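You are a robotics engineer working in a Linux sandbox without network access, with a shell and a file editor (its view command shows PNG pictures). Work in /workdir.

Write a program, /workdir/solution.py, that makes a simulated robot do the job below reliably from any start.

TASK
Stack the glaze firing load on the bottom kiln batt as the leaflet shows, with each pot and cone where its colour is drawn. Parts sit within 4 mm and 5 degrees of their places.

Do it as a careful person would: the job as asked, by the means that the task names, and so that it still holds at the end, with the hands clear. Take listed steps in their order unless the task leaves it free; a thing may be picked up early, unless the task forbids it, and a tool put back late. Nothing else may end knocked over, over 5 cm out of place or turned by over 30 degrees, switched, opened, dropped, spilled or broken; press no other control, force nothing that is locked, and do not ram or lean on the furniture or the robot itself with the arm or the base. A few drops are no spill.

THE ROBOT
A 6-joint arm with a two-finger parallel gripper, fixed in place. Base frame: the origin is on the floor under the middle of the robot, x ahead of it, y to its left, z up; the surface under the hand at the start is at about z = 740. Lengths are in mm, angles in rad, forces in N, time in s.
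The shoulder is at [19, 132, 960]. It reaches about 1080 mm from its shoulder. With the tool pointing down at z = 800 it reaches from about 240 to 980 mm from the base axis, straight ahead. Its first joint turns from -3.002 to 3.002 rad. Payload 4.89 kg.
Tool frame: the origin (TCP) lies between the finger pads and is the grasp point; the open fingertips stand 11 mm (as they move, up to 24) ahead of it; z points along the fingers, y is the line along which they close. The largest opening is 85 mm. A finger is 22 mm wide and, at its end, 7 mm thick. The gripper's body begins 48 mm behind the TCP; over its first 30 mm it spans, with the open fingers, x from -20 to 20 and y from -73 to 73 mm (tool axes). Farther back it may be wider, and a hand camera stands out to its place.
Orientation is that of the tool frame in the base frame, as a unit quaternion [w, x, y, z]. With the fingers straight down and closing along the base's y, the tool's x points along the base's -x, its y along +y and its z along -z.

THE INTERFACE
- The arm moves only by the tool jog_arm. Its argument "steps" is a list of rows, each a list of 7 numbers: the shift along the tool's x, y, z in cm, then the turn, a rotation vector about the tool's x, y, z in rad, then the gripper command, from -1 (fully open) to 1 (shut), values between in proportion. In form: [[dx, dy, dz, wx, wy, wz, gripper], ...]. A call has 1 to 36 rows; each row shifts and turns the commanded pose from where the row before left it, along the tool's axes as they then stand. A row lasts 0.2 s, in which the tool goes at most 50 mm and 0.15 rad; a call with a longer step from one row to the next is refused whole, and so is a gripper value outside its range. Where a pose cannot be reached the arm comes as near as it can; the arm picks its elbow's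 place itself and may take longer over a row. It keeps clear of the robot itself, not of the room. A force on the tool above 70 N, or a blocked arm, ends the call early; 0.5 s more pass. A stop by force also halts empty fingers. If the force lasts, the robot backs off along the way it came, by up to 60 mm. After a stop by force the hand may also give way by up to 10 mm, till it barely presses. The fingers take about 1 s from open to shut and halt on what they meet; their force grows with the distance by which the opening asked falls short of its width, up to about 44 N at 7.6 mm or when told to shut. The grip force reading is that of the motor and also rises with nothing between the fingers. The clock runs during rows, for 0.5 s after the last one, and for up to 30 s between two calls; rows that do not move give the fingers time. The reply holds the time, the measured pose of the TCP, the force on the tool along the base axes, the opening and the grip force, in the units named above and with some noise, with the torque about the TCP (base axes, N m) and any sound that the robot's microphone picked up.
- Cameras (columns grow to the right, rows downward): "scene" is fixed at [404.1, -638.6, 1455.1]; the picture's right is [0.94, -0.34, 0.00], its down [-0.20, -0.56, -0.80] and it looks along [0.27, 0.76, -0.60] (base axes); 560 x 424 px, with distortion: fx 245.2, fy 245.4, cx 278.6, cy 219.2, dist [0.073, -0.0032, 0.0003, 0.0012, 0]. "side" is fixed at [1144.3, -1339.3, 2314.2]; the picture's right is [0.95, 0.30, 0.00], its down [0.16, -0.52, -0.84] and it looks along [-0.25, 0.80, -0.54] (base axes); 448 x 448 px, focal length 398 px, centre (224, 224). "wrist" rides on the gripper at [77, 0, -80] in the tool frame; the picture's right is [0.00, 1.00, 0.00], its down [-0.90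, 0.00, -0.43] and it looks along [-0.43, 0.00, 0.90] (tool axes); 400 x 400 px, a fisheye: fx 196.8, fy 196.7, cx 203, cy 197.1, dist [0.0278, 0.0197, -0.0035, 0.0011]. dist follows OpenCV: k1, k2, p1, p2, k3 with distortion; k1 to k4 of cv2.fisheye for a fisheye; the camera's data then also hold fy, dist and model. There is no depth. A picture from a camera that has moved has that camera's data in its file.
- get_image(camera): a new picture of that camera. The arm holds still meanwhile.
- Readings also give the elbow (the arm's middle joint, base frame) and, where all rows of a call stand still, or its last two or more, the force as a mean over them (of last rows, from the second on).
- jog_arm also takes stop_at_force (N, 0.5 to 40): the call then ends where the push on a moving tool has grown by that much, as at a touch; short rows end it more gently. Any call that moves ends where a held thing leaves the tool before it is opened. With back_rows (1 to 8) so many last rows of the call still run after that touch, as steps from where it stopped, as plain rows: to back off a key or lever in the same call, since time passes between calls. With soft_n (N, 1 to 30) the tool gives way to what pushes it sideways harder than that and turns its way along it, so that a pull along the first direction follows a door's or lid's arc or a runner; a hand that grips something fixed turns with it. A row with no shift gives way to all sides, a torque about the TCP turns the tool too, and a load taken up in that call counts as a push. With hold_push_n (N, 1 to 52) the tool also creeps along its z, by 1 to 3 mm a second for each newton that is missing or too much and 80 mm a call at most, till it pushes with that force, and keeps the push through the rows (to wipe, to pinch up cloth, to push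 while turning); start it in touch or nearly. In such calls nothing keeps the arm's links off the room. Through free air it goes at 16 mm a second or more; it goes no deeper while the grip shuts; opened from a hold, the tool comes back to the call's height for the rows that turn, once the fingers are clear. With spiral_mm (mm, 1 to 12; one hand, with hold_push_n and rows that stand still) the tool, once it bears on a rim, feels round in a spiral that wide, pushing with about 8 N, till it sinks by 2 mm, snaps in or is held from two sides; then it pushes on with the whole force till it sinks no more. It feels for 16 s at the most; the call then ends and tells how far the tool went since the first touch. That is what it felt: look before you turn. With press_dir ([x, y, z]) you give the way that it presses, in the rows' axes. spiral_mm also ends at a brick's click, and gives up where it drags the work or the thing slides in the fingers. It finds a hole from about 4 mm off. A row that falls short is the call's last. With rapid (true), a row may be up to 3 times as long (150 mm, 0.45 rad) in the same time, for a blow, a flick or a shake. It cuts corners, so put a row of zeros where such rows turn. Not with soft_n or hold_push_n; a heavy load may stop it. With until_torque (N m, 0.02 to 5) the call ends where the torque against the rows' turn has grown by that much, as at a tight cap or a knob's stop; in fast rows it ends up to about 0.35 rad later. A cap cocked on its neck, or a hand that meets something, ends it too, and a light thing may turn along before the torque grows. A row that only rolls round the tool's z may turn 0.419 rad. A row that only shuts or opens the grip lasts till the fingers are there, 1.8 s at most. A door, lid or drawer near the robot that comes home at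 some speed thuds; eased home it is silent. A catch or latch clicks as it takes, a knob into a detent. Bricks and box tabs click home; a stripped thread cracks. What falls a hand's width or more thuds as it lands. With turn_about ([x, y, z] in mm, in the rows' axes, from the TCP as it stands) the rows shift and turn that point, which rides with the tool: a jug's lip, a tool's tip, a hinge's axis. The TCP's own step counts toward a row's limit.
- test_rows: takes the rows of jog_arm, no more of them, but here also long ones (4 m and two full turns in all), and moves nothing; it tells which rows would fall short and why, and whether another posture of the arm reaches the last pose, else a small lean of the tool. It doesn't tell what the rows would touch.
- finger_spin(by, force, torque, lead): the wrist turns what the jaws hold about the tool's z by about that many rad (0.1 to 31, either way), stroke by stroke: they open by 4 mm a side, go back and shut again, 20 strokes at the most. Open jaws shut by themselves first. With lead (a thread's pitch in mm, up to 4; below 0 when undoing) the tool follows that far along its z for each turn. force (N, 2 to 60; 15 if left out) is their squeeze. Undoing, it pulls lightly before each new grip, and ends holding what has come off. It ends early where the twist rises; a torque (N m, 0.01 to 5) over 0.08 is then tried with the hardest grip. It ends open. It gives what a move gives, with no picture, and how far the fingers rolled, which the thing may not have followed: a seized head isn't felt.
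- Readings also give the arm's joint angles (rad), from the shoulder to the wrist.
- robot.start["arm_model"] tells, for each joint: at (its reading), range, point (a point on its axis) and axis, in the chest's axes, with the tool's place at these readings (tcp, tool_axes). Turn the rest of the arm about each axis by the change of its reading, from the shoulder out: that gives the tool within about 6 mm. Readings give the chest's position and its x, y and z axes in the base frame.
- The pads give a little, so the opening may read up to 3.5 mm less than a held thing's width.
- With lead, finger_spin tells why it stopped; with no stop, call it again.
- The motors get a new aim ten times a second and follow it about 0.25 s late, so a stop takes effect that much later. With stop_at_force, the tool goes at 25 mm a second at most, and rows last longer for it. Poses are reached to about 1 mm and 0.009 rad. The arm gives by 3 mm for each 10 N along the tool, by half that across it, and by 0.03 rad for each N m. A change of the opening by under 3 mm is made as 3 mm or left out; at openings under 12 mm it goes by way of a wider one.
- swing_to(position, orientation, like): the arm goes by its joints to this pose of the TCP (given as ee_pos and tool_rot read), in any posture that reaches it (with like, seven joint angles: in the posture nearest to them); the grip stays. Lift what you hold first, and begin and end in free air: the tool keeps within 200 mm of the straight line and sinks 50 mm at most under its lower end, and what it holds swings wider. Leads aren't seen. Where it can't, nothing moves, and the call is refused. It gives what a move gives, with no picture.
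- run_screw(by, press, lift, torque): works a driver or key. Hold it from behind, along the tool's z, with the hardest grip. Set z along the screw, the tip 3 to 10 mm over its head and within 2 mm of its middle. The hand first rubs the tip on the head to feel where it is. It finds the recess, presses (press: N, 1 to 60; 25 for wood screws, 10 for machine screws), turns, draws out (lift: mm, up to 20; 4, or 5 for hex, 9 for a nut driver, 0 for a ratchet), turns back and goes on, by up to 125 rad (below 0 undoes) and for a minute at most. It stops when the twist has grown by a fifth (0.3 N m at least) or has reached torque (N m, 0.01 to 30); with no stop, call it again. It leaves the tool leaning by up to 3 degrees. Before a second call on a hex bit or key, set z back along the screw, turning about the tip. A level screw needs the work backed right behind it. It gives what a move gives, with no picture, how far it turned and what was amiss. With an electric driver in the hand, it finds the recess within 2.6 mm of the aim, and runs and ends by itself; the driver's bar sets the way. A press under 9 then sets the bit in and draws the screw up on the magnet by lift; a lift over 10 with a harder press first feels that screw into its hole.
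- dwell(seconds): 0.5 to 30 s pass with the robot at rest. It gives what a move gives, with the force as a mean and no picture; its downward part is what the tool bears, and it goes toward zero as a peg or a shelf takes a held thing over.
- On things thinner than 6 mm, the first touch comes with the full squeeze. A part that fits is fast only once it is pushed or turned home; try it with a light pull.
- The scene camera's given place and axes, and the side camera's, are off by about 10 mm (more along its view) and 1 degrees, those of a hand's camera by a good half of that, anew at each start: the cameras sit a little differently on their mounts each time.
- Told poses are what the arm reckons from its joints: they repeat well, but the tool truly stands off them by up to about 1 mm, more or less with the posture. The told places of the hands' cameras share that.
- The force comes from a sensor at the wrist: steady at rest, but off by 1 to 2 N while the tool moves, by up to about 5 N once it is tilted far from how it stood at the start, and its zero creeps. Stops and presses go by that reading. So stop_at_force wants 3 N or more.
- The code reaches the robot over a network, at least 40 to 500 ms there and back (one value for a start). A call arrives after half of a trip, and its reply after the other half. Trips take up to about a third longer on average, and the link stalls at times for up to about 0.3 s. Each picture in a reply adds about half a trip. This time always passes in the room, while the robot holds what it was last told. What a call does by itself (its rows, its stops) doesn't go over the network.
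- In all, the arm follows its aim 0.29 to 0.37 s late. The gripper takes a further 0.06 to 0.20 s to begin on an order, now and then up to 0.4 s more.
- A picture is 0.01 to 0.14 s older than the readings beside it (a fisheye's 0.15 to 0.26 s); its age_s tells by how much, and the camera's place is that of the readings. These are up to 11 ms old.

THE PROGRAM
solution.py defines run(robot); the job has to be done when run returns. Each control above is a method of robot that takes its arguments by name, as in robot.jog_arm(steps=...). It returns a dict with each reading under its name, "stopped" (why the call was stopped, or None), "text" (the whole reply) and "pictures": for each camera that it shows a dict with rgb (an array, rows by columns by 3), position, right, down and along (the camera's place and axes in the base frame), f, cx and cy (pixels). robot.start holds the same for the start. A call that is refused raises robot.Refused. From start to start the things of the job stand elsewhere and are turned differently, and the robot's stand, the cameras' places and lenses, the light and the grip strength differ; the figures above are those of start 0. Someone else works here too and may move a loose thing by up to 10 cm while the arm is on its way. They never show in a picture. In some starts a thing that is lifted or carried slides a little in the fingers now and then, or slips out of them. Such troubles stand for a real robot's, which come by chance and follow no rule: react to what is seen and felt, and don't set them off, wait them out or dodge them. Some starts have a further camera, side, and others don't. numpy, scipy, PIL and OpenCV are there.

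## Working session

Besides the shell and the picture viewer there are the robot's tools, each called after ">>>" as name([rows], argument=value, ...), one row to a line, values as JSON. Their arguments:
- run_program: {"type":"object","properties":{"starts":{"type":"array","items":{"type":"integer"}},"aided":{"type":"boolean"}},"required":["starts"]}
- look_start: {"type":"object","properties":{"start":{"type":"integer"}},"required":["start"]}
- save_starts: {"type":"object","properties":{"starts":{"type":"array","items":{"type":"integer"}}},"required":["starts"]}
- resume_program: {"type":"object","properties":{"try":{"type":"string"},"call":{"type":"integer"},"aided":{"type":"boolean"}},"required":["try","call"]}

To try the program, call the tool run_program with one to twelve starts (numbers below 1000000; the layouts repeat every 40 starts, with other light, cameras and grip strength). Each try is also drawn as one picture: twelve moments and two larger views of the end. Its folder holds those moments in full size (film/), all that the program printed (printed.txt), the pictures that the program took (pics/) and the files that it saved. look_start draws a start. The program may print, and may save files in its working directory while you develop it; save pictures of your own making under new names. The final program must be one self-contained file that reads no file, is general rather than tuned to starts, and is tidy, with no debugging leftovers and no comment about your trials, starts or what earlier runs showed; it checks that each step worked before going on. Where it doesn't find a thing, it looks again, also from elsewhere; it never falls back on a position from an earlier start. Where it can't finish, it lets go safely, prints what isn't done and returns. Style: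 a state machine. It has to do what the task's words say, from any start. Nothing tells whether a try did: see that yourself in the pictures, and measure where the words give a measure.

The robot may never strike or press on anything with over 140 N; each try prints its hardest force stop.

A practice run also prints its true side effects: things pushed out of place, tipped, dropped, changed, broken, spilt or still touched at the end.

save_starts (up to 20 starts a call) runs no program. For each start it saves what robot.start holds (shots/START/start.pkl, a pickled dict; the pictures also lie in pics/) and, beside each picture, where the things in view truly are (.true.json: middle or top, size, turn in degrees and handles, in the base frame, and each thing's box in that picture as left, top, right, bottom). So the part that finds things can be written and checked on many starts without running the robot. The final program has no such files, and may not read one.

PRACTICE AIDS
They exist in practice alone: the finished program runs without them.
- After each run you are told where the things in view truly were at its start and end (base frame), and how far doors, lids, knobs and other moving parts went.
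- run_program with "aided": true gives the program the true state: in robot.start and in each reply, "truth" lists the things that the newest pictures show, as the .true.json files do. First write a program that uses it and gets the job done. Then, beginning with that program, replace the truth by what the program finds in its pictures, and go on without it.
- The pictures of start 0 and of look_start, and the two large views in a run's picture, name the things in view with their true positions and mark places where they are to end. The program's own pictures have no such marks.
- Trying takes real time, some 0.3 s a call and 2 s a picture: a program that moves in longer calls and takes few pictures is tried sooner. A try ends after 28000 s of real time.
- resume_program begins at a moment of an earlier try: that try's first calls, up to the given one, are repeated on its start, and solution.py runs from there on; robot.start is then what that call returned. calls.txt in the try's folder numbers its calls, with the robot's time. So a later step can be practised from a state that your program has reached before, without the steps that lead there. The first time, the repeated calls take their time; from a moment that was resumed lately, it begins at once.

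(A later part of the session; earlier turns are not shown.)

```bash
cd /workdir; cat src/b_shape.py src/d_view.py src/f_fit.py; cat build.py
```

```text
from a_geo import *
# ---------------------------------------------------------------- shapes

OUTLINE, CREASE, PRINT = 0, 1, 2

# Which way a mark faces, as (outward from its middle, away from the top or bottom face that it lies in).
FLAT, INNER_WALL, NEAR_SIDE = (0, 1), (-1, -0.15), (1, 0.2)


def ring(radius, z, centre=(0.0, 0.0), count=36, phase=0.0):
    a = phase + 2 * np.pi * np.arange(count) / count
    return np.column_stack([centre[0] + radius * np.cos(a), centre[1] + radius * np.sin(a), np.full(count, z)])


def rectangle(x0, x1, y0, y1, z):
    return np.array([[x0, y0, z], [x1, y0, z], [x1, y1, z], [x0, y1, z]], float)


def box(x0, x1, y0, y1, z0, z1):
    return np.vstack([rectangle(x0, x1, y0, y1, z0), rectangle(x0, x1, y0, y1, z1)])


def turned(*profile, **options):
    """The corners of a turned body, from its (radius, height) profile."""
    return np.vstack([ring(radius, z, **options) for radius, z in profile])


def along(a, b, spacing):
    count = max(1, int(round(np.linalg.norm(b - a) / spacing)))
    return a + (b - a) * ((np.arange(count) + 0.5) / count)[:, None]


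class Shape:
    """A union of convex pieces, with marks: closed flat lines that are printed or cut on it."""

    def __init__(self, pieces, marks=(), spacing=3.0):
        self.pieces = [np.asarray(piece, float) for piece in pieces]
        self.corners = np.vstack(self.pieces)
        self.middle = (self.corners.min(0) + self.corners.max(0)) / 2
        self.radius = np.linalg.norm(self.corners - self.middle, axis=1).max()
        self.planes, rows, skin = [], [], []
        random = np.random.default_rng(0)

        def add(a, b, normal_a, normal_b, kind):
            rows.extend([*point, *unit(b - a), *normal_a, *normal_b, kind] for point in along(a, b, spacing))

        for piece in self.pieces:
            hull = ConvexHull(piece)
            normals = hull.equations[:, :3]
            self.planes.append(np.unique(hull.equations.round(4), axis=0))
            triangles = piece[hull.simplices]
            areas = np.linalg.norm(np.cross(*np.diff(triangles, axis=1).swapaxes(0, 1)), axis=1)
            chosen = random.choice(len(areas), int(hull.area / (1.5 * spacing) ** 2), p=areas / areas.sum())
            skin.append((random.dirichlet([1, 1, 1], len(chosen))[..., None] * triangles[chosen]).sum(1))
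            for i, neighbours in enumerate(hull.neighbors):
                for j in neighbours[neighbours > i]:
                    fold = angle_between(normals[i], normals[j])
                    if fold > 0.01:
                        a, b = piece[np.intersect1d(hull.simplices[i], hull.simplices[j])]
                        add(a, b, normals[i], normals[j], CREASE if fold > 0.9 else OUTLINE)
        folds = len(rows)
        for line, kind, (outward, upward) in marks:
            for a, b in zip(line, np.roll(line, -1, 0)):
                face = UP if a[2] > self.middle[2] else -UP
                add(a, b, unit(outward * unit(np.cross(b - a, UP)) + upward * face), face, kind)
        rows, self.folds = np.array(rows), np.arange(len(rows)) < folds
        self.points, self.tangents = rows[:, :3], rows[:, 3:6]
        self.normals_a, self.normals_b, self.kinds = rows[:, 6:9], rows[:, 9:12], rows[:, 12].astype(int)
        self.frame = np.vstack([self.corners, self.points[self.kinds == CREASE]])
        self.skin = np.vstack([self.frame, *skin])
        scatter = random.uniform(self.corners.min(0), self.corners.max(0), (600, 3))
        self.inner = scatter[self.gap(scatter) < -1.0][:80]

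    def gap(self, points):
        """About how far points lie outside the shape (negative inside)."""
        return np.min([(points @ planes[:, :3].T + planes[:, 3]).max(-1) for planes in self.planes], axis=0)

    def roof(self, up):
        """The inner points, raised to just under the surface."""
        points = self.inner[:, None] + np.arange(0, 2 * self.radius, 2.0)[:, None] * up
        return points[np.arange(len(points)), (self.gap(points) < 0).cumsum(1).argmax(1)]

    def hides(self, points, eye, swell=-0.3):
        """Whether the shape stands between the points and the eye."""
        hidden = np.zeros(len(points), bool)
        for planes in self.planes:
            start = points @ planes[:, :3].T + planes[:, 3] - swell
            slope = (eye - points) @ planes[:, :3].T + 1e-9
            t = -start / slope
            hidden |= np.where(slope < 0, t, 0).max(1, initial=0) < np.where(slope > 0, t, 1).min(1, initial=1)
        return hidden

    def contour(self, eye):
        """The edge points seen from the eye, their tangents, outward directions and kinds."""
        sight = eye - self.points
        front_a, front_b = (self.normals_a * sight).sum(1) > 0, (self.normals_b * sight).sum(1) > 0
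        outline = (front_a != front_b) & self.folds
        keep = np.nonzero(outline | (front_a & front_b & (self.kinds != OUTLINE)))[0]
        if len(self.planes) > 1:
            keep = keep[~self.hides(self.points[keep], eye)]
        return (self.points[keep], self.tangents[keep], (self.normals_a + self.normals_b)[keep],
                np.where(outline[keep], OUTLINE, self.kinds[keep]))


class Body:
    """A shape at a pose, with how far a fit may move it and how well the last fit went."""

    sunk = -np.inf

    def __init__(self, shape, pose, give=None, colour=None):
        self.shape, self.pose, self.give, self.colour = shape, pose, give, colour
        self.support = self.match = 0.0
        self.seen = 0

    @property
    def centre(self):
        return self.pose.to_world(self.shape.middle)

    @property
    def bottom(self):
        return self.pose.p[2] + (self.shape.corners @ self.pose.R[2]).min()

    @property
    def top(self):
        return self.pose.p[2] + (self.shape.corners @ self.pose.R[2]).max()

    def gap(self, points):
        return self.shape.gap(self.pose.to_local(points))

    def beside(self, point):
        """How far a point lies outside the footprint of a level slab (negative inside)."""
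        return (np.abs(self.pose.to_local(point)) - self.shape.corners.max(0))[:2].max()

    def hides(self, points, eye, swell=-0.3):
        return self.shape.hides(self.pose.to_local(points), self.pose.to_local(eye), swell)
from c_parts import *
# ---------------------------------------------------------------- colours
# log(red / green), log(blue / green), their spread along and across the hue, log brightness, its spread

COLOURS = {
    "white": (0.02, -0.08, 0.060, 0.025, -0.10, 0.25),
    "clay": (0.11, -0.15, 0.045, 0.025, 0.03, 0.16),
    "grey": (0.03, -0.05, 0.070, 0.035, -1.00, 0.25),
    "terracotta": (0.45, -0.26, 0.080, 0.050, -0.32, 0.28),
    "red": (0.65, -0.16, 0.090, 0.055, -0.50, 0.28),
    "blue": (-0.26, 0.39, 0.090, 0.035, -0.75, 0.30),
    "yellow": (0.18, -0.88, 0.200, 0.070, -0.38, 0.30),
    "teal": (-0.65, -0.05, 0.170, 0.070, -0.80, 0.35),
    "pink": (0.45, 0.10, 0.100, 0.060, -0.43, 0.33),
    "green": (-0.32, -0.58, 0.130, 0.080, -0.85, 0.40),
    "board": (0.145, -0.26, 0.040, 0.028, -0.05, 0.16),
    "dark wood": (0.24, -0.28, 0.100, 0.035, -0.80, 0.35),
    "table": (-0.16, 0.15, 0.060, 0.030, -0.15, 0.25),
}
NEUTRAL, SLAB_TINTS = np.array([-0.03, 0.0]), {"white": (0.025, -0.09), "board": COLOURS["board"][:2]}


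def tints(rgb):
    logs = np.log(rgb + 6.0)
    return logs[..., 0] - logs[..., 1], logs[..., 2] - logs[..., 1]


def classify(rgb, exposure, cast):
    """For each colour, how likely it is (0 to 255) that each pixel shows it. Overexposure bleaches the cast out."""
    unbleached = np.clip((252 - rgb[..., 1]) / 10, 0, 1)
    red, blue = (tint - float(shift) * unbleached for tint, shift in zip(tints(rgb), cast))
    brightness = np.log((rgb.max(-1) + 1) / exposure)
    clipped = (rgb[..., 0] > 250) & (rgb[..., 1] < 250)
    odds = {}
    for name, (mean_red, mean_blue, lengthwise, crosswise, level, spread) in COLOURS.items():
        cos, sin = unit(np.array([mean_red, mean_blue]) - NEUTRAL).tolist()
        a, b = red - mean_red, blue - mean_blue
        a = np.where(clipped & (a < 0), 0.3 * a, a)
        miss = (((a * cos + b * sin) / lengthwise) ** 2 + ((b * cos - a * sin) / crosswise) ** 2
                + ((brightness - level) / spread) ** 2)
        odds[name] = (1 + miss / 6) ** -4.5 / (lengthwise * crosswise * spread)
    total = sum(odds.values()) + 1.0
    odds["white"] += odds.pop("clay")
    return {name: (255 * value / total + 0.5).astype(np.uint8) for name, value in odds.items()}


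# ---------------------------------------------------------------- the hand and its camera


def fingertip(opening):
    """How far the fingertips stand ahead of the TCP."""
    return -33.0 + np.sqrt(57.5 ** 2 - (opening / 2 - 5.7) ** 2)


def hand_pieces(opening):
    """The gripper as convex pieces in the tool frame."""
    tip, face = fingertip(opening), opening / 2
    right = [box(-11, 11, face, face + 8, tip - 38, tip),
             np.vstack([box(-11, 11, face + 2, face + 8, tip - 57, tip - 16),
                        box(-14, 14, face + 8, face + 31, tip - 57, tip - 44)]),
             np.vstack([box(-20, 20, face + 1, face + 14, tip - 51, tip - 38), box(-20, 20, 6, 20, -84, -70)]),
             np.vstack([box(-14, 14, face + 18, face + 31, tip - 57, tip - 45),
                        box(-14, 14, 30, 50 + 0.22 * opening, -95, -66)])]
    palm = np.vstack([box(-20, 20, -22, 22, -52, -50), turned((40, -68), (42, -95), count=12)])
    return right + [piece * [1, -1, 1] for piece in right] + [palm]


def rotation_of(quaternion):
    w, x, y, z = quaternion
    return Rotation.from_quat([x, y, z, w]).as_matrix()


def told_place(picture):
    axes = np.column_stack([picture["right"], picture["down"], picture["along"]])
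    u, _, vt = np.linalg.svd(axes)
    return Pose(u @ vt, picture["position"])


class Camera:
    """The wrist camera: its fisheye lens, its told mount and how far that is off."""

    def __init__(self, picture, tool):
        self.focal = np.array([picture["f"], picture["fy"]], float)
        self.centre = np.array([picture["cx"], picture["cy"]], float)
        self.lens = np.array([*picture["dist"][::-1], 1.0])
        self.told_mount, self.readings = tool.inv() @ told_place(picture), 0
        self.calibrated, self.cast = False, np.zeros(2)
        self.correct(np.zeros(6))

    def correct(self, error):
        self.error, self.correction = error, Pose().nudged(error)
        self.mount = self.told_mount @ self.correction

    def note(self, picture, tool):
        """Average the told mount over the pictures, against the noise of the readings."""
        self.readings += 1
        self.told_mount = between(self.told_mount, tool.inv() @ told_place(picture), 1 / self.readings)
        self.correct(self.error)

    def project(self, points):
        r = np.hypot(points[..., 0], points[..., 1]) + 1e-9
        theta = np.minimum(np.arctan2(r, points[..., 2]), 1.6)
        scale = theta * np.polyval(self.lens, theta * theta) / r
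        return points[..., :2] * scale[..., None] * self.focal + self.centre


def sample(image, pixels, method=cv2.INTER_LINEAR):
    """The image's values at pixel positions given as a 2-D array of (column, row)."""
    if pixels.dtype == np.int16:
        return cv2.remap(image, pixels, None, cv2.INTER_NEAREST, borderMode=cv2.BORDER_CONSTANT)
    return cv2.remap(image, pixels.astype(np.float32), None, method, borderMode=cv2.BORDER_CONSTANT)


class View:
    """One wrist picture, with the place it was taken from."""

    def __init__(self, picture, camera, opening):
        self.camera, self.opening = camera, opening
        self.told = told_place(picture)
        self.rgb = np.ascontiguousarray(picture["rgb"], np.uint8)
        self.smooth = cv2.GaussianBlur(self.rgb.astype(np.float32), (0, 0), 0.6)
        self.forget()

    def forget(self):
        """Drop what was worked out under an earlier calibration."""
        self.maps = {}

    @property
    def place(self):
        return self.told @ self.camera.correction

    @property
    def tool(self):
        return self.told @ self.camera.told_mount.inv()

    def pixels(self, points):
        return self.camera.project(self.place.to_local(points))

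    @property
    def clear(self):
        """1 where the picture shows the room, 0 on the hand and outside the lens's circle."""
        if "clear" not in self.maps:
            blind = np.zeros(self.rgb.shape[:2], np.uint8)
            for piece in hand_pieces(self.opening):
                outline = self.camera.project(self.camera.mount.to_local(piece))
                cv2.fillConvexPoly(blind, cv2.convexHull(outline.round().astype(np.int32)), 1)
            margin = 5 if self.camera.calibrated else 25
            blind = cv2.dilate(blind, np.ones((margin, margin), np.uint8))
            rows, columns = np.indices(blind.shape)
            radius = np.hypot(columns - self.camera.centre[0], rows - self.camera.centre[1])
            blind[(radius > 0.5 * blind.shape[0]) & (self.smooth.max(2) < 12)] = 1
            blind[[0, -1], :] = blind[:, [0, -1]] = 1
            self.maps["clear"] = 1 - cv2.dilate(blind, np.ones((3, 3), np.uint8))
        return self.maps["clear"]

    def shows(self, pixels):
        return sample(self.clear, np.atleast_2d(pixels)[None])[0] > 0

    def likeness(self, colour, pixels):
        """From 0 to 1, how much the picture looks like the colour at the pixels."""
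        if "colours" not in self.maps:
            exposure = float(np.percentile(self.smooth.max(2)[self.clear > 0], 80))
            self.maps["colours"] = classify(self.smooth, max(exposure, 120.0), self.camera.cast)
        return sample(self.maps["colours"][colour], pixels) / np.float32(255)

    @property
    def grain(self):
        """For each pixel, the cosine and sine of twice the edge's direction, scaled by how clear the edge is."""
        if "grain" not in self.maps:
            x, y = (cv2.Sobel(self.smooth, cv2.CV_32F, *order, scale=1 / 8) for order in ((1, 0), (0, 1)))
            xx, xy, yy = (x * x).sum(2), (x * y).sum(2), (y * y).sum(2)
            self.maps["grain"] = cv2.GaussianBlur(np.dstack([xx - yy, 2 * xy]) / (xx + yy + 36)[..., None], (0, 0), 0.7)
        return self.maps["grain"]

    def covered(self, bodies, margin=5):
        """1 on and near the bodies' images."""
        mask = np.zeros(self.rgb.shape[:2], np.uint8)
        for body in bodies:
            outline = self.pixels(body.pose.to_world(np.vstack([body.shape.corners, body.shape.points])))
            cv2.fillConvexPoly(mask, cv2.convexHull(outline.round().astype(np.int32)), 1)
        return cv2.dilate(mask, np.ones((margin, margin), np.uint8))
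from d_view import *
# ---------------------------------------------------------------- fitting shapes to pictures

LEVEL = np.array([30, 30, 0.02, 1e-4, 1e-4, 0.5])
MOUNT_GIVE = np.array([8, 8, 8, 0.02, 0.02, 0.02])
STEP = 0.5


def visible_contour(body, view, others=()):
    """The body's edge points in a view: local points, pixels, outward normals and kinds."""
    eye = view.place.p
    points, tangents, outward, kinds = body.shape.contour(body.pose.to_local(eye))
    if not len(points):
        return points, np.zeros((0, 2)), np.zeros((0, 2)), kinds
    world = body.pose.to_world(np.stack([points, points + 0.1 * tangents, points + 0.1 * outward]))
    pixels, ahead, outside = view.pixels(world)
    normals = unit(ahead - pixels)[:, ::-1] * [1, -1]
    normals *= np.where(((outside - pixels) * normals).sum(1) < 0, -1, 1)[:, None]
    end_on = np.abs((unit(eye - world[0]) * (tangents @ body.pose.R.T)).sum(1)) > 0.97
    keep = view.shows(pixels) & ~end_on & (points[:, 2] > body.sunk)
    for other in others:
        if keep.any():
            keep[keep] = ~other.hides(world[0][keep], eye)
    return points[keep], pixels[keep], normals[keep], kinds[keep]


def in_the_way(others, body, eye):
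    """Those of the other bodies that might hide some of this one."""
    line = np.linspace(body.centre, eye, 16)
    return [other for other in others if other is not body and other.gap(line).min() < body.shape.radius + 10
            and other.top > body.bottom + 1]


def search_lines(pixels, normals, reach):
    offsets = np.arange(-reach, reach + STEP / 2, STEP)
    return offsets, pixels[:, None] + offsets[:, None] * normals[:, None]


def strongest(response, offsets, reach):
    """For each line of responses, the offset and height of its best peak; near peaks are preferred."""
    left, here, right = response[:, :-2], response[:, 1:-1], response[:, 2:]
    offsets = offsets[1:-1]
    peaks = here * ((here >= left) & (here > right)) * np.exp(-(offsets / reach) ** 2) * (np.abs(offsets) <= reach)
    rows, best = np.arange(len(here)), peaks.argmax(1)
    a, b, c = left[rows, best], here[rows, best], right[rows, best]
    shift = np.clip(0.5 * (a - c) / np.minimum(a - 2 * b + c, -1e-6), -1, 1)
    return offsets[best] + STEP * shift, np.where(peaks[rows, best] > 0, b, 0)


def edge_offsets(view, pixels, normals, kinds, reach):
    """How far along its normal each edge truly lies, and how clear it is (0 to 1)."""
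    offsets, lines = search_lines(pixels, normals, reach + 2.0)
    colours = sample(view.smooth, lines, cv2.INTER_CUBIC)
    grey = colours.mean(2)
    step = np.linalg.norm(colours[:, 5:-1] - colours[:, 1:-5], axis=2)
    valley = np.maximum(np.minimum(grey[:, 6:], grey[:, :-6]) - grey[:, 3:-3], 0)
    valley = np.where(valley > 0, (grey[:, 6:] + grey[:, :-6]) / 2 - grey[:, 3:-3], 0)
    response = np.where((kinds == PRINT)[:, None], 5 * valley, step) * sample(view.clear, lines)[:, 3:-3]
    found, height = strongest(response, offsets[3:-3], reach)
    return found, height ** 2 / (height ** 2 + 22.0 ** 2)


def region_offsets(view, colour, pixels, normals, reach):
    """The same for the border of a patch of the given colour."""
    offsets, lines = search_lines(pixels, normals, reach + 3.5)
    total = np.cumsum(view.likeness(colour, lines), axis=1)
    response = (2 * total[:, 6:-6] - total[:, :-12] - total[:, 12:]) / 6
    response *= sample(view.clear, lines)[:, 12:]
    found, height = strongest(np.maximum(response, 0), offsets[6:-6] + STEP / 2, reach)
    return found, np.clip(1.5 * height, 0, 1) ** 2


def fit(bodies, views, reaches=(3, 2, 1.5, 1.5), by_colour=False, others=(), camera=None, axes=np.eye(3)):
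    """Move the bodies (and the camera's mount, if given) till their edges meet those in the views.

    Each body's give says how far it may shift along and turn about the axes.
    """
    starts = [(body.centre, body.pose.R) for body in bodies]
    blockers = [[in_the_way([*bodies, *others], body, view.place.p) for view in views] for body in bodies]
    size = 6 * len(bodies) + 6
    for reach in reaches:
        blocks = []
        for index, body in enumerate(bodies):
            for view, hiding in zip(views, blockers[index]):
                points, pixels, normals, kinds = visible_contour(body, view, hiding)
                if by_colour:
                    points, pixels, normals = (a[kinds == OUTLINE] for a in (points, pixels, normals))
                if len(points) < 5:
                    continue
                if by_colour:
                    found, clarity = region_offsets(view, body.colour, pixels, normals, reach)
                else:
                    found, clarity = edge_offsets(view, pixels, normals, kinds, reach)
                place, world = view.place, body.pose.to_world(points)
                seen = place.to_local(world)
                moved = view.camera.project(seen + 0.01 * np.eye(3)[:, None])
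                slope = ((moved - pixels) * normals).sum(2).T / 0.01
                own = slope @ place.R.T @ axes
                jacobian = np.zeros((len(points), size))
                jacobian[:, 6 * index:6 * index + 6] = np.hstack([own, np.cross((world - body.centre) @ axes, own)])
                jacobian[:, -6:] = -np.hstack([slope, np.cross(seen, slope)])
                blocks.append((jacobian, found, clarity, np.full(len(points), index)))
        if not blocks:
            for body in bodies:
                body.support, body.seen = 0.0, 0
            return
        jacobian, found, clarity, owner = (np.concatenate(column) for column in zip(*blocks))
        give = np.concatenate([body.give for body in bodies] + [MOUNT_GIVE if camera else np.full(6, 1e-7)])
        drift = [np.concatenate([(body.centre - centre) @ axes, rotvec(body.pose.R @ R.T) @ axes])
                 for body, (centre, R) in zip(bodies, starts)]
        drift = np.concatenate(drift + [camera.error if camera else np.zeros(6)])
        scaled, change = jacobian * give, np.zeros(size)
        for width in (reach, reach / 2, reach / 4, reach / 4):
            weight = clarity / (1 + ((found - scaled @ change) / width) ** 2) / (0.3 + reach / 4) ** 2
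            change = np.linalg.solve((scaled.T * weight) @ scaled + np.eye(size),
                                     (scaled.T * weight) @ found - drift / give)
        agree = clarity * np.exp(-((found - scaled @ change) / 0.8) ** 2)
        change *= give
        for index, body in enumerate(bodies):
            pivot = Pose(axes, body.centre)
            body.pose = pivot.nudged(change[6 * index:6 * index + 6]) @ pivot.inv() @ body.pose
            body.seen = int((owner == index).sum())
            body.support = float(agree[owner == index].sum() / max(body.seen, 1))
        if camera:
            camera.correct(camera.error + change[-6:])
import glob,sys,re
dev = len(sys.argv)<2 or sys.argv[1]!='final'
out=[]
for f in sorted(glob.glob('/workdir/src/[a-z]_*.py')):
    lines=[l for l in open(f).read().split('\n') if not re.match(r'from [a-z]_\w+ import \*',l) and (dev or not l.endswith('#dev'))]
    out.append('\n'.join(lines).strip('\n'))
s='\n\n\n'.join(out)+'\n'
if dev: s+=open('/workdir/dev_tail.py').read()
open('/workdir/solution.py','w').write(s); compile(s,'solution.py','exec'); print(len(s.split('\n')),'lines')
```

```bash
cd /workdir; export OMP_NUM_THREADS=1 OPENBLAS_NUM_THREADS=1; python build.py final; python lint.py | grep -v "method Job"; grep -n "#dev\|note(\|snap(\|open(\|pickle\|truth" solution.py; awk 'length>120' solution.py | wc -l; grep -n "#" solution.py | grep -v "\-\-\-\-"; md5sum solution.py; cp solution.py final_030.py; ls runs | sed 's/.*start//' | sort -n | uniq | tail -12 | tr '\n' ' '
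```

```text
2533 lines
unused global run
undefined set()
504:    def note(self, picture, tool):
1615:        self.camera.note(picture, self.tool)
0
185:# Which way a mark faces, as (outward from its middle, away from the top or bottom face that it lies in).
318:# Each part's frame lies in the middle of its underside; y points to the back of the drawings.
350:# For the parts that bear others in hollows: what goes in, and where it stands.
353:# The leaflet's frame lies in the middle of its lower edge, with y up the page and z out of it.
362:# To the leaflet's right, this job's stretch of the bench ends and another's things stand. The arm keeps out of there.
413:# log(red / green), log(blue / green), their spread along and across the hue, log brightness, its spread
1095:# Where the page shows the pots on the setters (step 3), and the pots and cones of the finished load.
1215:# A way to set the pads on a part, at a height and a place along the hand's heading. That spot lies at a depth
1216:# from the fingertips or, without a depth, as high as their lowest corner and by toe towards that corner.
1219:# For each kind: the headings of the hand, its greatest lean, the width, and the ways.
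1351:# The shut fingertips in a part's hollow, on its top or behind it. They come down at spot, given in the part's frame,
1352:# go down by press from the touch, and move by play before the part follows.
0d934b7ad83501d726ab2de6fa316567  solution.py
2226 2235 2236 2238 2307 2312 2315 2316 2321 2324 2328 2333 grep: warning: stray \ before -
grep: warning: stray \ before -
grep: warning: stray \ before -
```

>>> run_program(starts=[3000,3001,3002,3003,3004,3005,3006,3007], aided=false)

```text
start 3000: the program ran to its end; ended at 754 s after 340 calls; force stops 0; side effects: none; picture: runs/030_start3000/film.png
truly, at the start (base frame, mm): bottom kiln batt middle [774.0, 35.0, 750.0], turned 95.0 degrees; kiln prop middle [588.0, -344.0, 776.0], turned 131.0 degrees; round setter middle [905.0, -318.0, 754.0], turned 90.0 degrees; kiln prop middle [636.0, -174.0, 785.0], turned 84.0 degrees; round setter middle [729.0, -231.0, 754.0], turned 17.0 degrees; kiln prop middle [610.0, 29.0, 776.0], turned -146.0 degrees; round setter middle [942.0, -91.0, 751.0], turned 81.0 degrees; blue thumb pot middle [859.0, -171.0, 771.0], turned -7.0 degrees; yellow thumb pot middle [745.0, -331.0, 771.0], turned -10.0 degrees; teal thumb pot middle [824.0, -318.0, 771.0], turned 90.0 degrees; pink thumb pot middle [876.0, -239.0, 771.0], turned -81.0 degrees; green thumb pot middle [728.0, -123.0, 771.0], turned -92.0 degrees; perforated shelf middle [709.0, 337.0, 773.0], turned 89.0 degrees; cone holder middle [919.0, 353.0, 757.0], turned 55.0 degrees; red firing cone middle [827.0, 395.0, 779.0], turned 89.0 degrees; white firing cone middle [825.0, 275.0, 779.0], turned 89.0 degrees
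truly, at the end (base frame, mm): bottom kiln batt middle [774.0, 35.0, 750.0], turned 95.0 degrees; kiln prop middle [824.0, 128.0, 788.0], turned 174.0 degrees; round setter middle [737.0, 93.0, 757.0], turned 120.0 degrees; kiln prop middle [840.0, -47.0, 788.0], turned 106.0 degrees; round setter middle [747.0, -27.0, 757.0], turned 27.0 degrees; kiln prop middle [716.0, 31.0, 788.0], turned -155.0 degrees; round setter middle [810.0, 39.0, 757.0], turned 86.0 degrees; blue thumb pot middle [747.0, -26.0, 779.0], turned 9.0 degrees; yellow thumb pot middle [810.0, 40.0, 779.0], turned 14.0 degrees; teal thumb pot middle [738.0, 94.0, 779.0], turned 121.0 degrees; pink thumb pot middle [745.0, -32.0, 848.0], turned -68.0 degrees; green thumb pot middle [733.0, 99.0, 848.0], turned -67.0 degrees; perforated shelf middle [774.0, 36.0, 822.0], turned 95.0 degrees; cone holder middle [823.0, 39.0, 834.0], turned 95.0 degrees; red firing cone middle [825.0, 6.0, 860.0], turned -145.0 degrees; white firing cone middle [825.0, 40.0, 860.0], turned 95.0 degrees
The load is stacked.

start 3001: the program ran to its end; ended at 762 s after 314 calls; force stops 0; side effects: none; picture: runs/030_start3001/film.png
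truly, at the start (base frame, mm): bottom kiln batt middle [750.0, 171.0, 750.0], turned 7.0 degrees; kiln prop middle [631.0, -243.0, 785.0], turned 107.0 degrees; round setter middle [895.0, -227.0, 754.0], turned 89.0 degrees; kiln prop middle [558.0, -187.0, 776.0], turned -112.0 degrees; round setter middle [933.0, -140.0, 754.0], turned -145.0 degrees; kiln prop middle [654.0, 49.0, 776.0], turned 100.0 degrees; round setter middle [933.0, -19.0, 754.0], turned -86.0 degrees; blue thumb pot middle [822.0, -98.0, 771.0], turned 170.0 degrees; yellow thumb pot middle [818.0, -242.0, 771.0], turned -12.0 degrees; teal thumb pot middle [807.0, -179.0, 771.0], turned 1.0 degrees; pink thumb pot middle [753.0, -37.0, 771.0], turned 96.0 degrees; green thumb pot middle [726.0, -115.0, 771.0], turned 169.0 degrees; perforated shelf middle [708.0, 410.0, 773.0], turned 91.0 degrees; cone holder middle [949.0, 345.0, 756.0], turned -123.0 degrees; red firing cone middle [823.0, 472.0, 779.0], turned 91.0 degrees; white firing cone middle [826.0, 352.0, 779.0], turned 91.0 degrees
truly, at the end (base frame, mm): bottom kiln batt middle [750.0, 172.0, 750.0], turned 7.0 degrees; kiln prop middle [742.0, 229.0, 788.0], turned 136.0 degrees; round setter middle [686.0, 196.0, 757.0], turned 119.0 degrees; kiln prop middle [843.0, 124.0, 788.0], turned -72.0 degrees; round setter middle [805.0, 210.0, 757.0], turned -118.0 degrees; kiln prop middle [669.0, 104.0, 788.0], turned 105.0 degrees; round setter middle [753.0, 136.0, 757.0], turned -80.0 degrees; blue thumb pot middle [686.0, 197.0, 779.0], turned -170.0 degrees; yellow thumb pot middle [753.0, 135.0, 779.0], turned 21.0 degrees; teal thumb pot middle [805.0, 210.0, 779.0], turned 30.0 degrees; pink thumb pot middle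 [681.0, 199.0, 848.0], turned 109.0 degrees; green thumb pot middle [810.0, 215.0, 848.0], turned -163.0 degrees; perforated shelf middle [749.0, 172.0, 822.0], turned 7.0 degrees; cone holder middle [754.0, 124.0, 834.0], turned 7.0 degrees; red firing cone middle [720.0, 121.0, 860.0], turned 128.0 degrees; white firing cone middle [756.0, 125.0, 860.0], turned 127.0 degrees
The load is stacked.

start 3002: the program ran to its end; ended at 765 s after 335 calls; force stops 0; side effects: none; picture: runs/030_start3002/film.png
truly, at the start (base frame, mm): bottom kiln batt middle [769.0, 199.0, 750.0], turned -76.0 degrees; kiln prop middle [687.0, -169.0, 785.0], turned -41.0 degrees; round setter middle [905.0, -168.0, 754.0], turned 90.0 degrees; kiln prop middle [485.0, -150.0, 776.0], turned 37.0 degrees; round setter middle [952.0, -82.0, 754.0], turned 52.0 degrees; kiln prop middle [663.0, 8.0, 785.0], turned 90.0 degrees; round setter middle [725.0, -83.0, 754.0], turned -69.0 degrees; blue thumb pot middle [825.0, 8.0, 771.0], turned 90.0 degrees; yellow thumb pot middle [820.0, -72.0, 771.0], turned 50.0 degrees; teal thumb pot middle [828.0, -199.0, 771.0], turned 178.0 degrees; pink thumb pot middle [892.0, 26.0, 771.0], turned -65.0 degrees; green thumb pot middle [750.0, 25.0, 771.0], turned -102.0 degrees; perforated shelf middle [705.0, 517.0, 773.0], turned 93.0 degrees; cone holder middle [928.0, 428.0, 757.0], turned -33.0 degrees; red firing cone middle [818.0, 584.0, 779.0], turned 93.0 degrees; white firing cone middle [825.0, 464.0, 779.0], turned 93.0 degrees
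truly, at the end (base frame, mm): bottom kiln batt middle [769.0, 199.0, 750.0], turned -76.0 degrees; kiln prop middle [826.0, 212.0, 788.0], turned -7.0 degrees; round setter middle [787.0, 263.0, 757.0], turned 117.0 degrees; kiln prop middle [692.0, 270.0, 788.0], turned 83.0 degrees; round setter middle [734.0, 189.0, 757.0], turned 123.0 degrees; kiln prop middle [733.0, 99.0, 788.0], turned 96.0 degrees; round setter middle [815.0, 147.0, 757.0], turned -44.0 degrees; blue thumb pot middle [787.0, 264.0, 779.0], turned 108.0 degrees; yellow thumb pot middle [735.0, 189.0, 779.0], turned 72.0 degrees; teal thumb pot middle [814.0, 148.0, 779.0], turned -159.0 degrees; pink thumb pot middle [788.0, 270.0, 848.0], turned -51.0 degrees; green thumb pot middle [819.0, 142.0, 848.0], turned -89.0 degrees; perforated shelf middle [769.0, 198.0, 822.0], turned -76.0 degrees; cone holder middle [722.0, 186.0, 834.0], turned -76.0 degrees; red firing cone middle [712.0, 221.0, 860.0], turned -76.0 degrees; white firing cone middle [724.0, 184.0, 860.0], turned 42.0 degrees
The load is stacked.

start 3003: the program ran to its end; ended at 815 s after 332 calls; force stops 0; side effects: none; picture: runs/030_start3003/film.png
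truly, at the start (base frame, mm): bottom kiln batt middle [765.0, 110.0, 750.0], turned 93.0 degrees; kiln prop middle [651.0, -277.0, 785.0], turned -123.0 degrees; round setter middle [942.0, -298.0, 754.0], turned 4.0 degrees; kiln prop middle [715.0, -200.0, 785.0], turned 100.0 degrees; round setter middle [896.0, -160.0, 754.0], turned 147.0 degrees; kiln prop middle [675.0, -38.0, 776.0], turned -87.0 degrees; round setter middle [899.0, -52.0, 754.0], turned 78.0 degrees; blue thumb pot middle [818.0, -67.0, 771.0], turned 71.0 degrees; yellow thumb pot middle [737.0, -277.0, 771.0], turned 41.0 degrees; teal thumb pot middle [843.0, -290.0, 771.0], turned -33.0 degrees; pink thumb pot middle [825.0, -180.0, 771.0], turned 90.0 degrees; green thumb pot middle [724.0, -116.0, 771.0], turned 133.0 degrees; perforated shelf middle [705.0, 415.0, 773.0], turned 90.0 degrees; cone holder middle [919.0, 410.0, 757.0], turned -70.0 degrees; red firing cone middle [822.0, 475.0, 779.0], turned 90.0 degrees; white firing cone middle [822.0, 355.0, 779.0], turned 90.0 degrees
truly, at the end (base frame, mm): bottom kiln batt middle [765.0, 110.0, 750.0], turned 93.0 degrees; kiln prop middle [818.0, 202.0, 788.0], turned -82.0 degrees; round setter middle [730.0, 169.0, 757.0], turned 69.0 degrees; kiln prop middle [827.0, 26.0, 788.0], turned 113.0 degrees; round setter middle [801.0, 112.0, 757.0], turned 166.0 degrees; kiln prop middle [707.0, 107.0, 788.0], turned -92.0 degrees; round setter middle [736.0, 50.0, 757.0], turned 80.0 degrees; blue thumb pot middle [737.0, 50.0, 779.0], turned 74.0 degrees; yellow thumb pot middle [802.0, 114.0, 779.0], turned 78.0 degrees; teal thumb pot middle [730.0, 169.0, 779.0], turned -1.0 degrees; pink thumb pot middle [733.0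, 44.0, 848.0], turned 111.0 degrees; green thumb pot middle [725.0, 175.0, 848.0], turned 152.0 degrees; perforated shelf middle [764.0, 111.0, 822.0], turned 93.0 degrees; cone holder middle [812.0, 113.0, 834.0], turned -87.0 degrees; red firing cone middle [812.0, 79.0, 860.0], turned -146.0 degrees; white firing cone middle [814.0, 114.0, 860.0], turned 93.0 degrees
The load is stacked.

start 3004: the program ran to its end; ended at 860 s after 355 calls; force stops 0; side effects: none; picture: runs/030_start3004/film.png
truly, at the start (base frame, mm): bottom kiln batt middle [800.0, 50.0, 750.0], turned 90.0 degrees; kiln prop middle [537.0, -341.0, 776.0], turned 109.0 degrees; round setter middle [827.0, -332.0, 754.0], turned 117.0 degrees; kiln prop middle [643.0, -213.0, 785.0], turned -179.0 degrees; round setter middle [910.0, -278.0, 754.0], turned -150.0 degrees; kiln prop middle [628.0, 72.0, 776.0], turned 109.0 degrees; round setter middle [840.0, -118.0, 754.0], turned -168.0 degrees; blue thumb pot middle [728.0, -208.0, 771.0], turned 95.0 degrees; yellow thumb pot middle [728.0, -306.0, 771.0], turned 66.0 degrees; teal thumb pot middle [925.0, -167.0, 771.0], turned 144.0 degrees; pink thumb pot middle [832.0, -220.0, 771.0], turned -30.0 degrees; green thumb pot middle [741.0, -84.0, 764.0], turned -177.0 degrees; perforated shelf middle [727.0, 330.0, 773.0], turned 82.0 degrees; cone holder middle [927.0, 263.0, 757.0], turned -111.0 degrees; red firing cone middle [851.0, 374.0, 779.0], turned 82.0 degrees; white firing cone middle [835.0, 256.0, 779.0], turned 82.0 degrees
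truly, at the end (base frame, mm): bottom kiln batt middle [800.0, 50.0, 750.0], turned 90.0 degrees; kiln prop middle [859.0, 138.0, 788.0], turned 150.0 degrees; round setter middle [768.0, 109.0, 757.0], turned 146.0 degrees; kiln prop middle [858.0, -39.0, 788.0], turned -154.0 degrees; round setter middle [836.0, 49.0, 757.0], turned -123.0 degrees; kiln prop middle [743.0, 50.0, 788.0], turned 106.0 degrees; round setter middle [770.0, -9.0, 757.0], turned -171.0 degrees; blue thumb pot middle [768.0, -11.0, 779.0], turned 107.0 degrees; yellow thumb pot middle [837.0, 49.0, 779.0], turned 99.0 degrees; teal thumb pot middle [769.0, 109.0, 779.0], turned -128.0 degrees; pink thumb pot middle [764.0, -15.0, 848.0], turned -16.0 degrees; green thumb pot middle [765.0, 117.0, 848.0], turned 25.0 degrees; perforated shelf middle [801.0, 51.0, 822.0], turned 89.0 degrees; cone holder middle [847.0, 51.0, 834.0], turned -90.0 degrees; red firing cone middle [846.0, 18.0, 860.0], turned -151.0 degrees; white firing cone middle [849.0, 51.0, 860.0], turned 90.0 degrees
carry: stopped in row 6: the held thing left the tool; the commanded pose is now the measured one
The load is stacked.

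start 3005: the program ran to its end; ended at 822 s after 342 calls; force stops 0; side effects: none; picture: runs/030_start3005/film.png
truly, at the start (base frame, mm): bottom kiln batt middle [860.0, 144.0, 750.0], turned 171.0 degrees; kiln prop middle [634.0, -293.0, 785.0], turned -172.0 degrees; round setter middle [924.0, -43.0, 751.0], turned -64.0 degrees; kiln prop middle [578.0, -130.0, 753.0], turned -94.0 degrees; round setter middle [729.0, -180.0, 754.0], turned -56.0 degrees; kiln prop middle [615.0, 8.0, 776.0], turned -165.0 degrees; round setter middle [899.0, -148.0, 754.0], turned -20.0 degrees; blue thumb pot middle [824.0, -92.0, 771.0], turned 90.0 degrees; yellow thumb pot middle [743.0, -268.0, 771.0], turned 90.0 degrees; teal thumb pot middle [824.0, -268.0, 771.0], turned 90.0 degrees; pink thumb pot middle [824.0, -180.0, 771.0], turned 90.0 degrees; green thumb pot middle [730.0, -81.0, 771.0], turned -76.0 degrees; perforated shelf middle [715.0, 409.0, 773.0], turned 83.0 degrees; cone holder middle [943.0, 454.0, 757.0], turned -163.0 degrees; red firing cone middle [839.0, 455.0, 779.0], turned 83.0 degrees; white firing cone middle [824.0, 336.0, 779.0], turned 83.0 degrees
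truly, at the end (base frame, mm): bottom kiln batt middle [860.0, 144.0, 750.0], turned 171.0 degrees; kiln prop middle [782.0, 216.0, 788.0], turned -123.0 degrees; round setter middle [914.0, 103.0, 757.0], turned -57.0 degrees; kiln prop middle [956.0, 187.0, 788.0], turned 84.0 degrees; round setter middle [866.0, 179.0, 757.0], turned -30.0 degrees; kiln prop middle [851.0, 87.0, 788.0], turned -148.0 degrees; round setter middle [796.0, 122.0, 757.0], turned -6.0 degrees; blue thumb pot middle [914.0, 102.0, 779.0], turned 108.0 degrees; yellow thumb pot middle [866.0, 179.0, 779.0], turned 122.0 degrees; teal thumb pot middle [796.0, 121.0, 779.0], turned 116.0 degrees; pink thumb pot middle [919.0, 97.0, 848.0], turned 110.0 degrees; green thumb pot middle [790.0, 118.0, 848.0], turned -56.0 degrees; perforated shelf middle [860.0, 144.0, 822.0], turned 171.0 degrees; cone holder middle [867.0, 191.0, 834.0], turned 171.0 degrees; red firing cone middle [903.0, 184.0, 860.0], turned 52.0 degrees; white firing cone middle [869.0, 189.0, 860.0], turned 51.0 degrees
The load is stacked.

start 3006: the program ran to its end; ended at 693 s after 310 calls; force stops 0; side effects: none; picture: runs/030_start3006/film.png
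truly, at the start (base frame, mm): bottom kiln batt middle [817.0, 83.0, 750.0], turned 168.0 degrees; kiln prop middle [527.0, -294.0, 776.0], turned -47.0 degrees; round setter middle [926.0, -289.0, 754.0], turned 124.0 degrees; kiln prop middle [582.0, -255.0, 776.0], turned 149.0 degrees; round setter middle [953.0, -173.0, 754.0], turned -169.0 degrees; kiln prop middle [643.0, -104.0, 785.0], turned 158.0 degrees; round setter middle [899.0, -78.0, 754.0], turned 89.0 degrees; blue thumb pot middle [838.0, -152.0, 771.0], turned -98.0 degrees; yellow thumb pot middle [738.0, -301.0, 771.0], turned -74.0 degrees; teal thumb pot middle [825.0, -268.0, 771.0], turned 90.0 degrees; pink thumb pot middle [749.0, -165.0, 771.0], turned -60.0 degrees; green thumb pot middle [744.0, -92.0, 771.0], turned 90.0 degrees; perforated shelf middle [725.0, 405.0, 773.0], turned 89.0 degrees; cone holder middle [948.0, 280.0, 757.0], turned -6.0 degrees; red firing cone middle [844.0, 463.0, 779.0], turned 89.0 degrees; white firing cone middle [842.0, 343.0, 779.0], turned 89.0 degrees
truly, at the end (base frame, mm): bottom kiln batt middle [817.0, 83.0, 750.0], turned 168.0 degrees; kiln prop middle [915.0, 122.0, 788.0], turned -8.0 degrees; round setter middle [824.0, 118.0, 757.0], turned 147.0 degrees; kiln prop middle [743.0, 158.0, 788.0], turned -163.0 degrees; round setter middle [752.0, 64.0, 757.0], turned -107.0 degrees; kiln prop middle [805.0, 27.0, 788.0], turned 177.0 degrees; round setter middle [869.0, 40.0, 757.0], turned 101.0 degrees; blue thumb pot middle [868.0, 40.0, 779.0], turned -88.0 degrees; yellow thumb pot middle [825.0, 119.0, 779.0], turned -35.0 degrees; teal thumb pot middle [752.0, 64.0, 779.0], turned 117.0 degrees; pink thumb pot middle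 [874.0, 35.0, 848.0], turned -51.0 degrees; green thumb pot middle [746.0, 63.0, 848.0], turned 106.0 degrees; perforated shelf middle [817.0, 84.0, 822.0], turned 168.0 degrees; cone holder middle [826.0, 130.0, 834.0], turned -12.0 degrees; red firing cone middle [862.0, 121.0, 860.0], turned 49.0 degrees; white firing cone middle [828.0, 129.0, 860.0], turned 48.0 degrees
pick: the holder has left the fingers
The load is stacked.

start 3007: the program ran to its end; ended at 738 s after 333 calls; force stops 0; side effects: none; picture: runs/030_start3007/film.png
truly, at the start (base frame, mm): bottom kiln batt middle [837.0, -2.0, 750.0], turned -6.0 degrees; kiln prop middle [512.0, -383.0, 776.0], turned -66.0 degrees; round setter middle [947.0, -368.0, 754.0], turned -123.0 degrees; kiln prop middle [515.0, -322.0, 776.0], turned -64.0 degrees; round setter middle [906.0, -280.0, 754.0], turned 90.0 degrees; kiln prop middle [631.0, -81.0, 776.0], turned 23.0 degrees; round setter middle [913.0, -173.0, 754.0], turned 20.0 degrees; blue thumb pot middle [825.0, -192.0, 771.0], turned 90.0 degrees; yellow thumb pot middle [738.0, -397.0, 771.0], turned -88.0 degrees; teal thumb pot middle [825.0, -368.0, 771.0], turned 90.0 degrees; pink thumb pot middle [759.0, -199.0, 771.0], turned -24.0 degrees; green thumb pot middle [724.0, -322.0, 771.0], turned 143.0 degrees; perforated shelf middle [704.0, 274.0, 773.0], turned 92.0 degrees; cone holder middle [932.0, 190.0, 757.0], turned 55.0 degrees; red firing cone middle [819.0, 338.0, 779.0], turned 92.0 degrees; white firing cone middle [823.0, 218.0, 779.0], turned 92.0 degrees
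truly, at the end (base frame, mm): bottom kiln batt middle [837.0, -2.0, 750.0], turned -6.0 degrees; kiln prop middle [843.0, 55.0, 788.0], turned -31.0 degrees; kiln prop middle [919.0, -69.0, 788.0], turned -80.0 degrees; round setter middle [900.0, 22.0, 757.0], turned 111.0 degrees; kiln prop middle [744.0, -51.0, 788.0], turned 35.0 degrees; round setter middle [833.0, -39.0, 757.0], turned 31.0 degrees; yellow thumb pot middle [834.0, -40.0, 779.0], turned -59.0 degrees; teal thumb pot middle [901.0, 22.0, 779.0], turned 118.0 degrees; pink thumb pot middle [775.0, 40.0, 848.0], turned 3.0 degrees; green thumb pot middle [906.0, 27.0, 848.0], turned 169.0 degrees; perforated shelf middle [837.0, -2.0, 822.0], turned -6.0 degrees; cone holder middle [833.0, -51.0, 834.0], turned 173.0 degrees; red firing cone middle [799.0, -46.0, 860.0], turned 113.0 degrees; white firing cone middle [834.0, -50.0, 860.0], turned 114.0 degrees; grey firing cone middle [870.0, -54.0, 860.0], turned 114.0 degrees; ware board middle [790.0, -280.0, 744.0], turned 90.0 degrees
The load is stacked.
```

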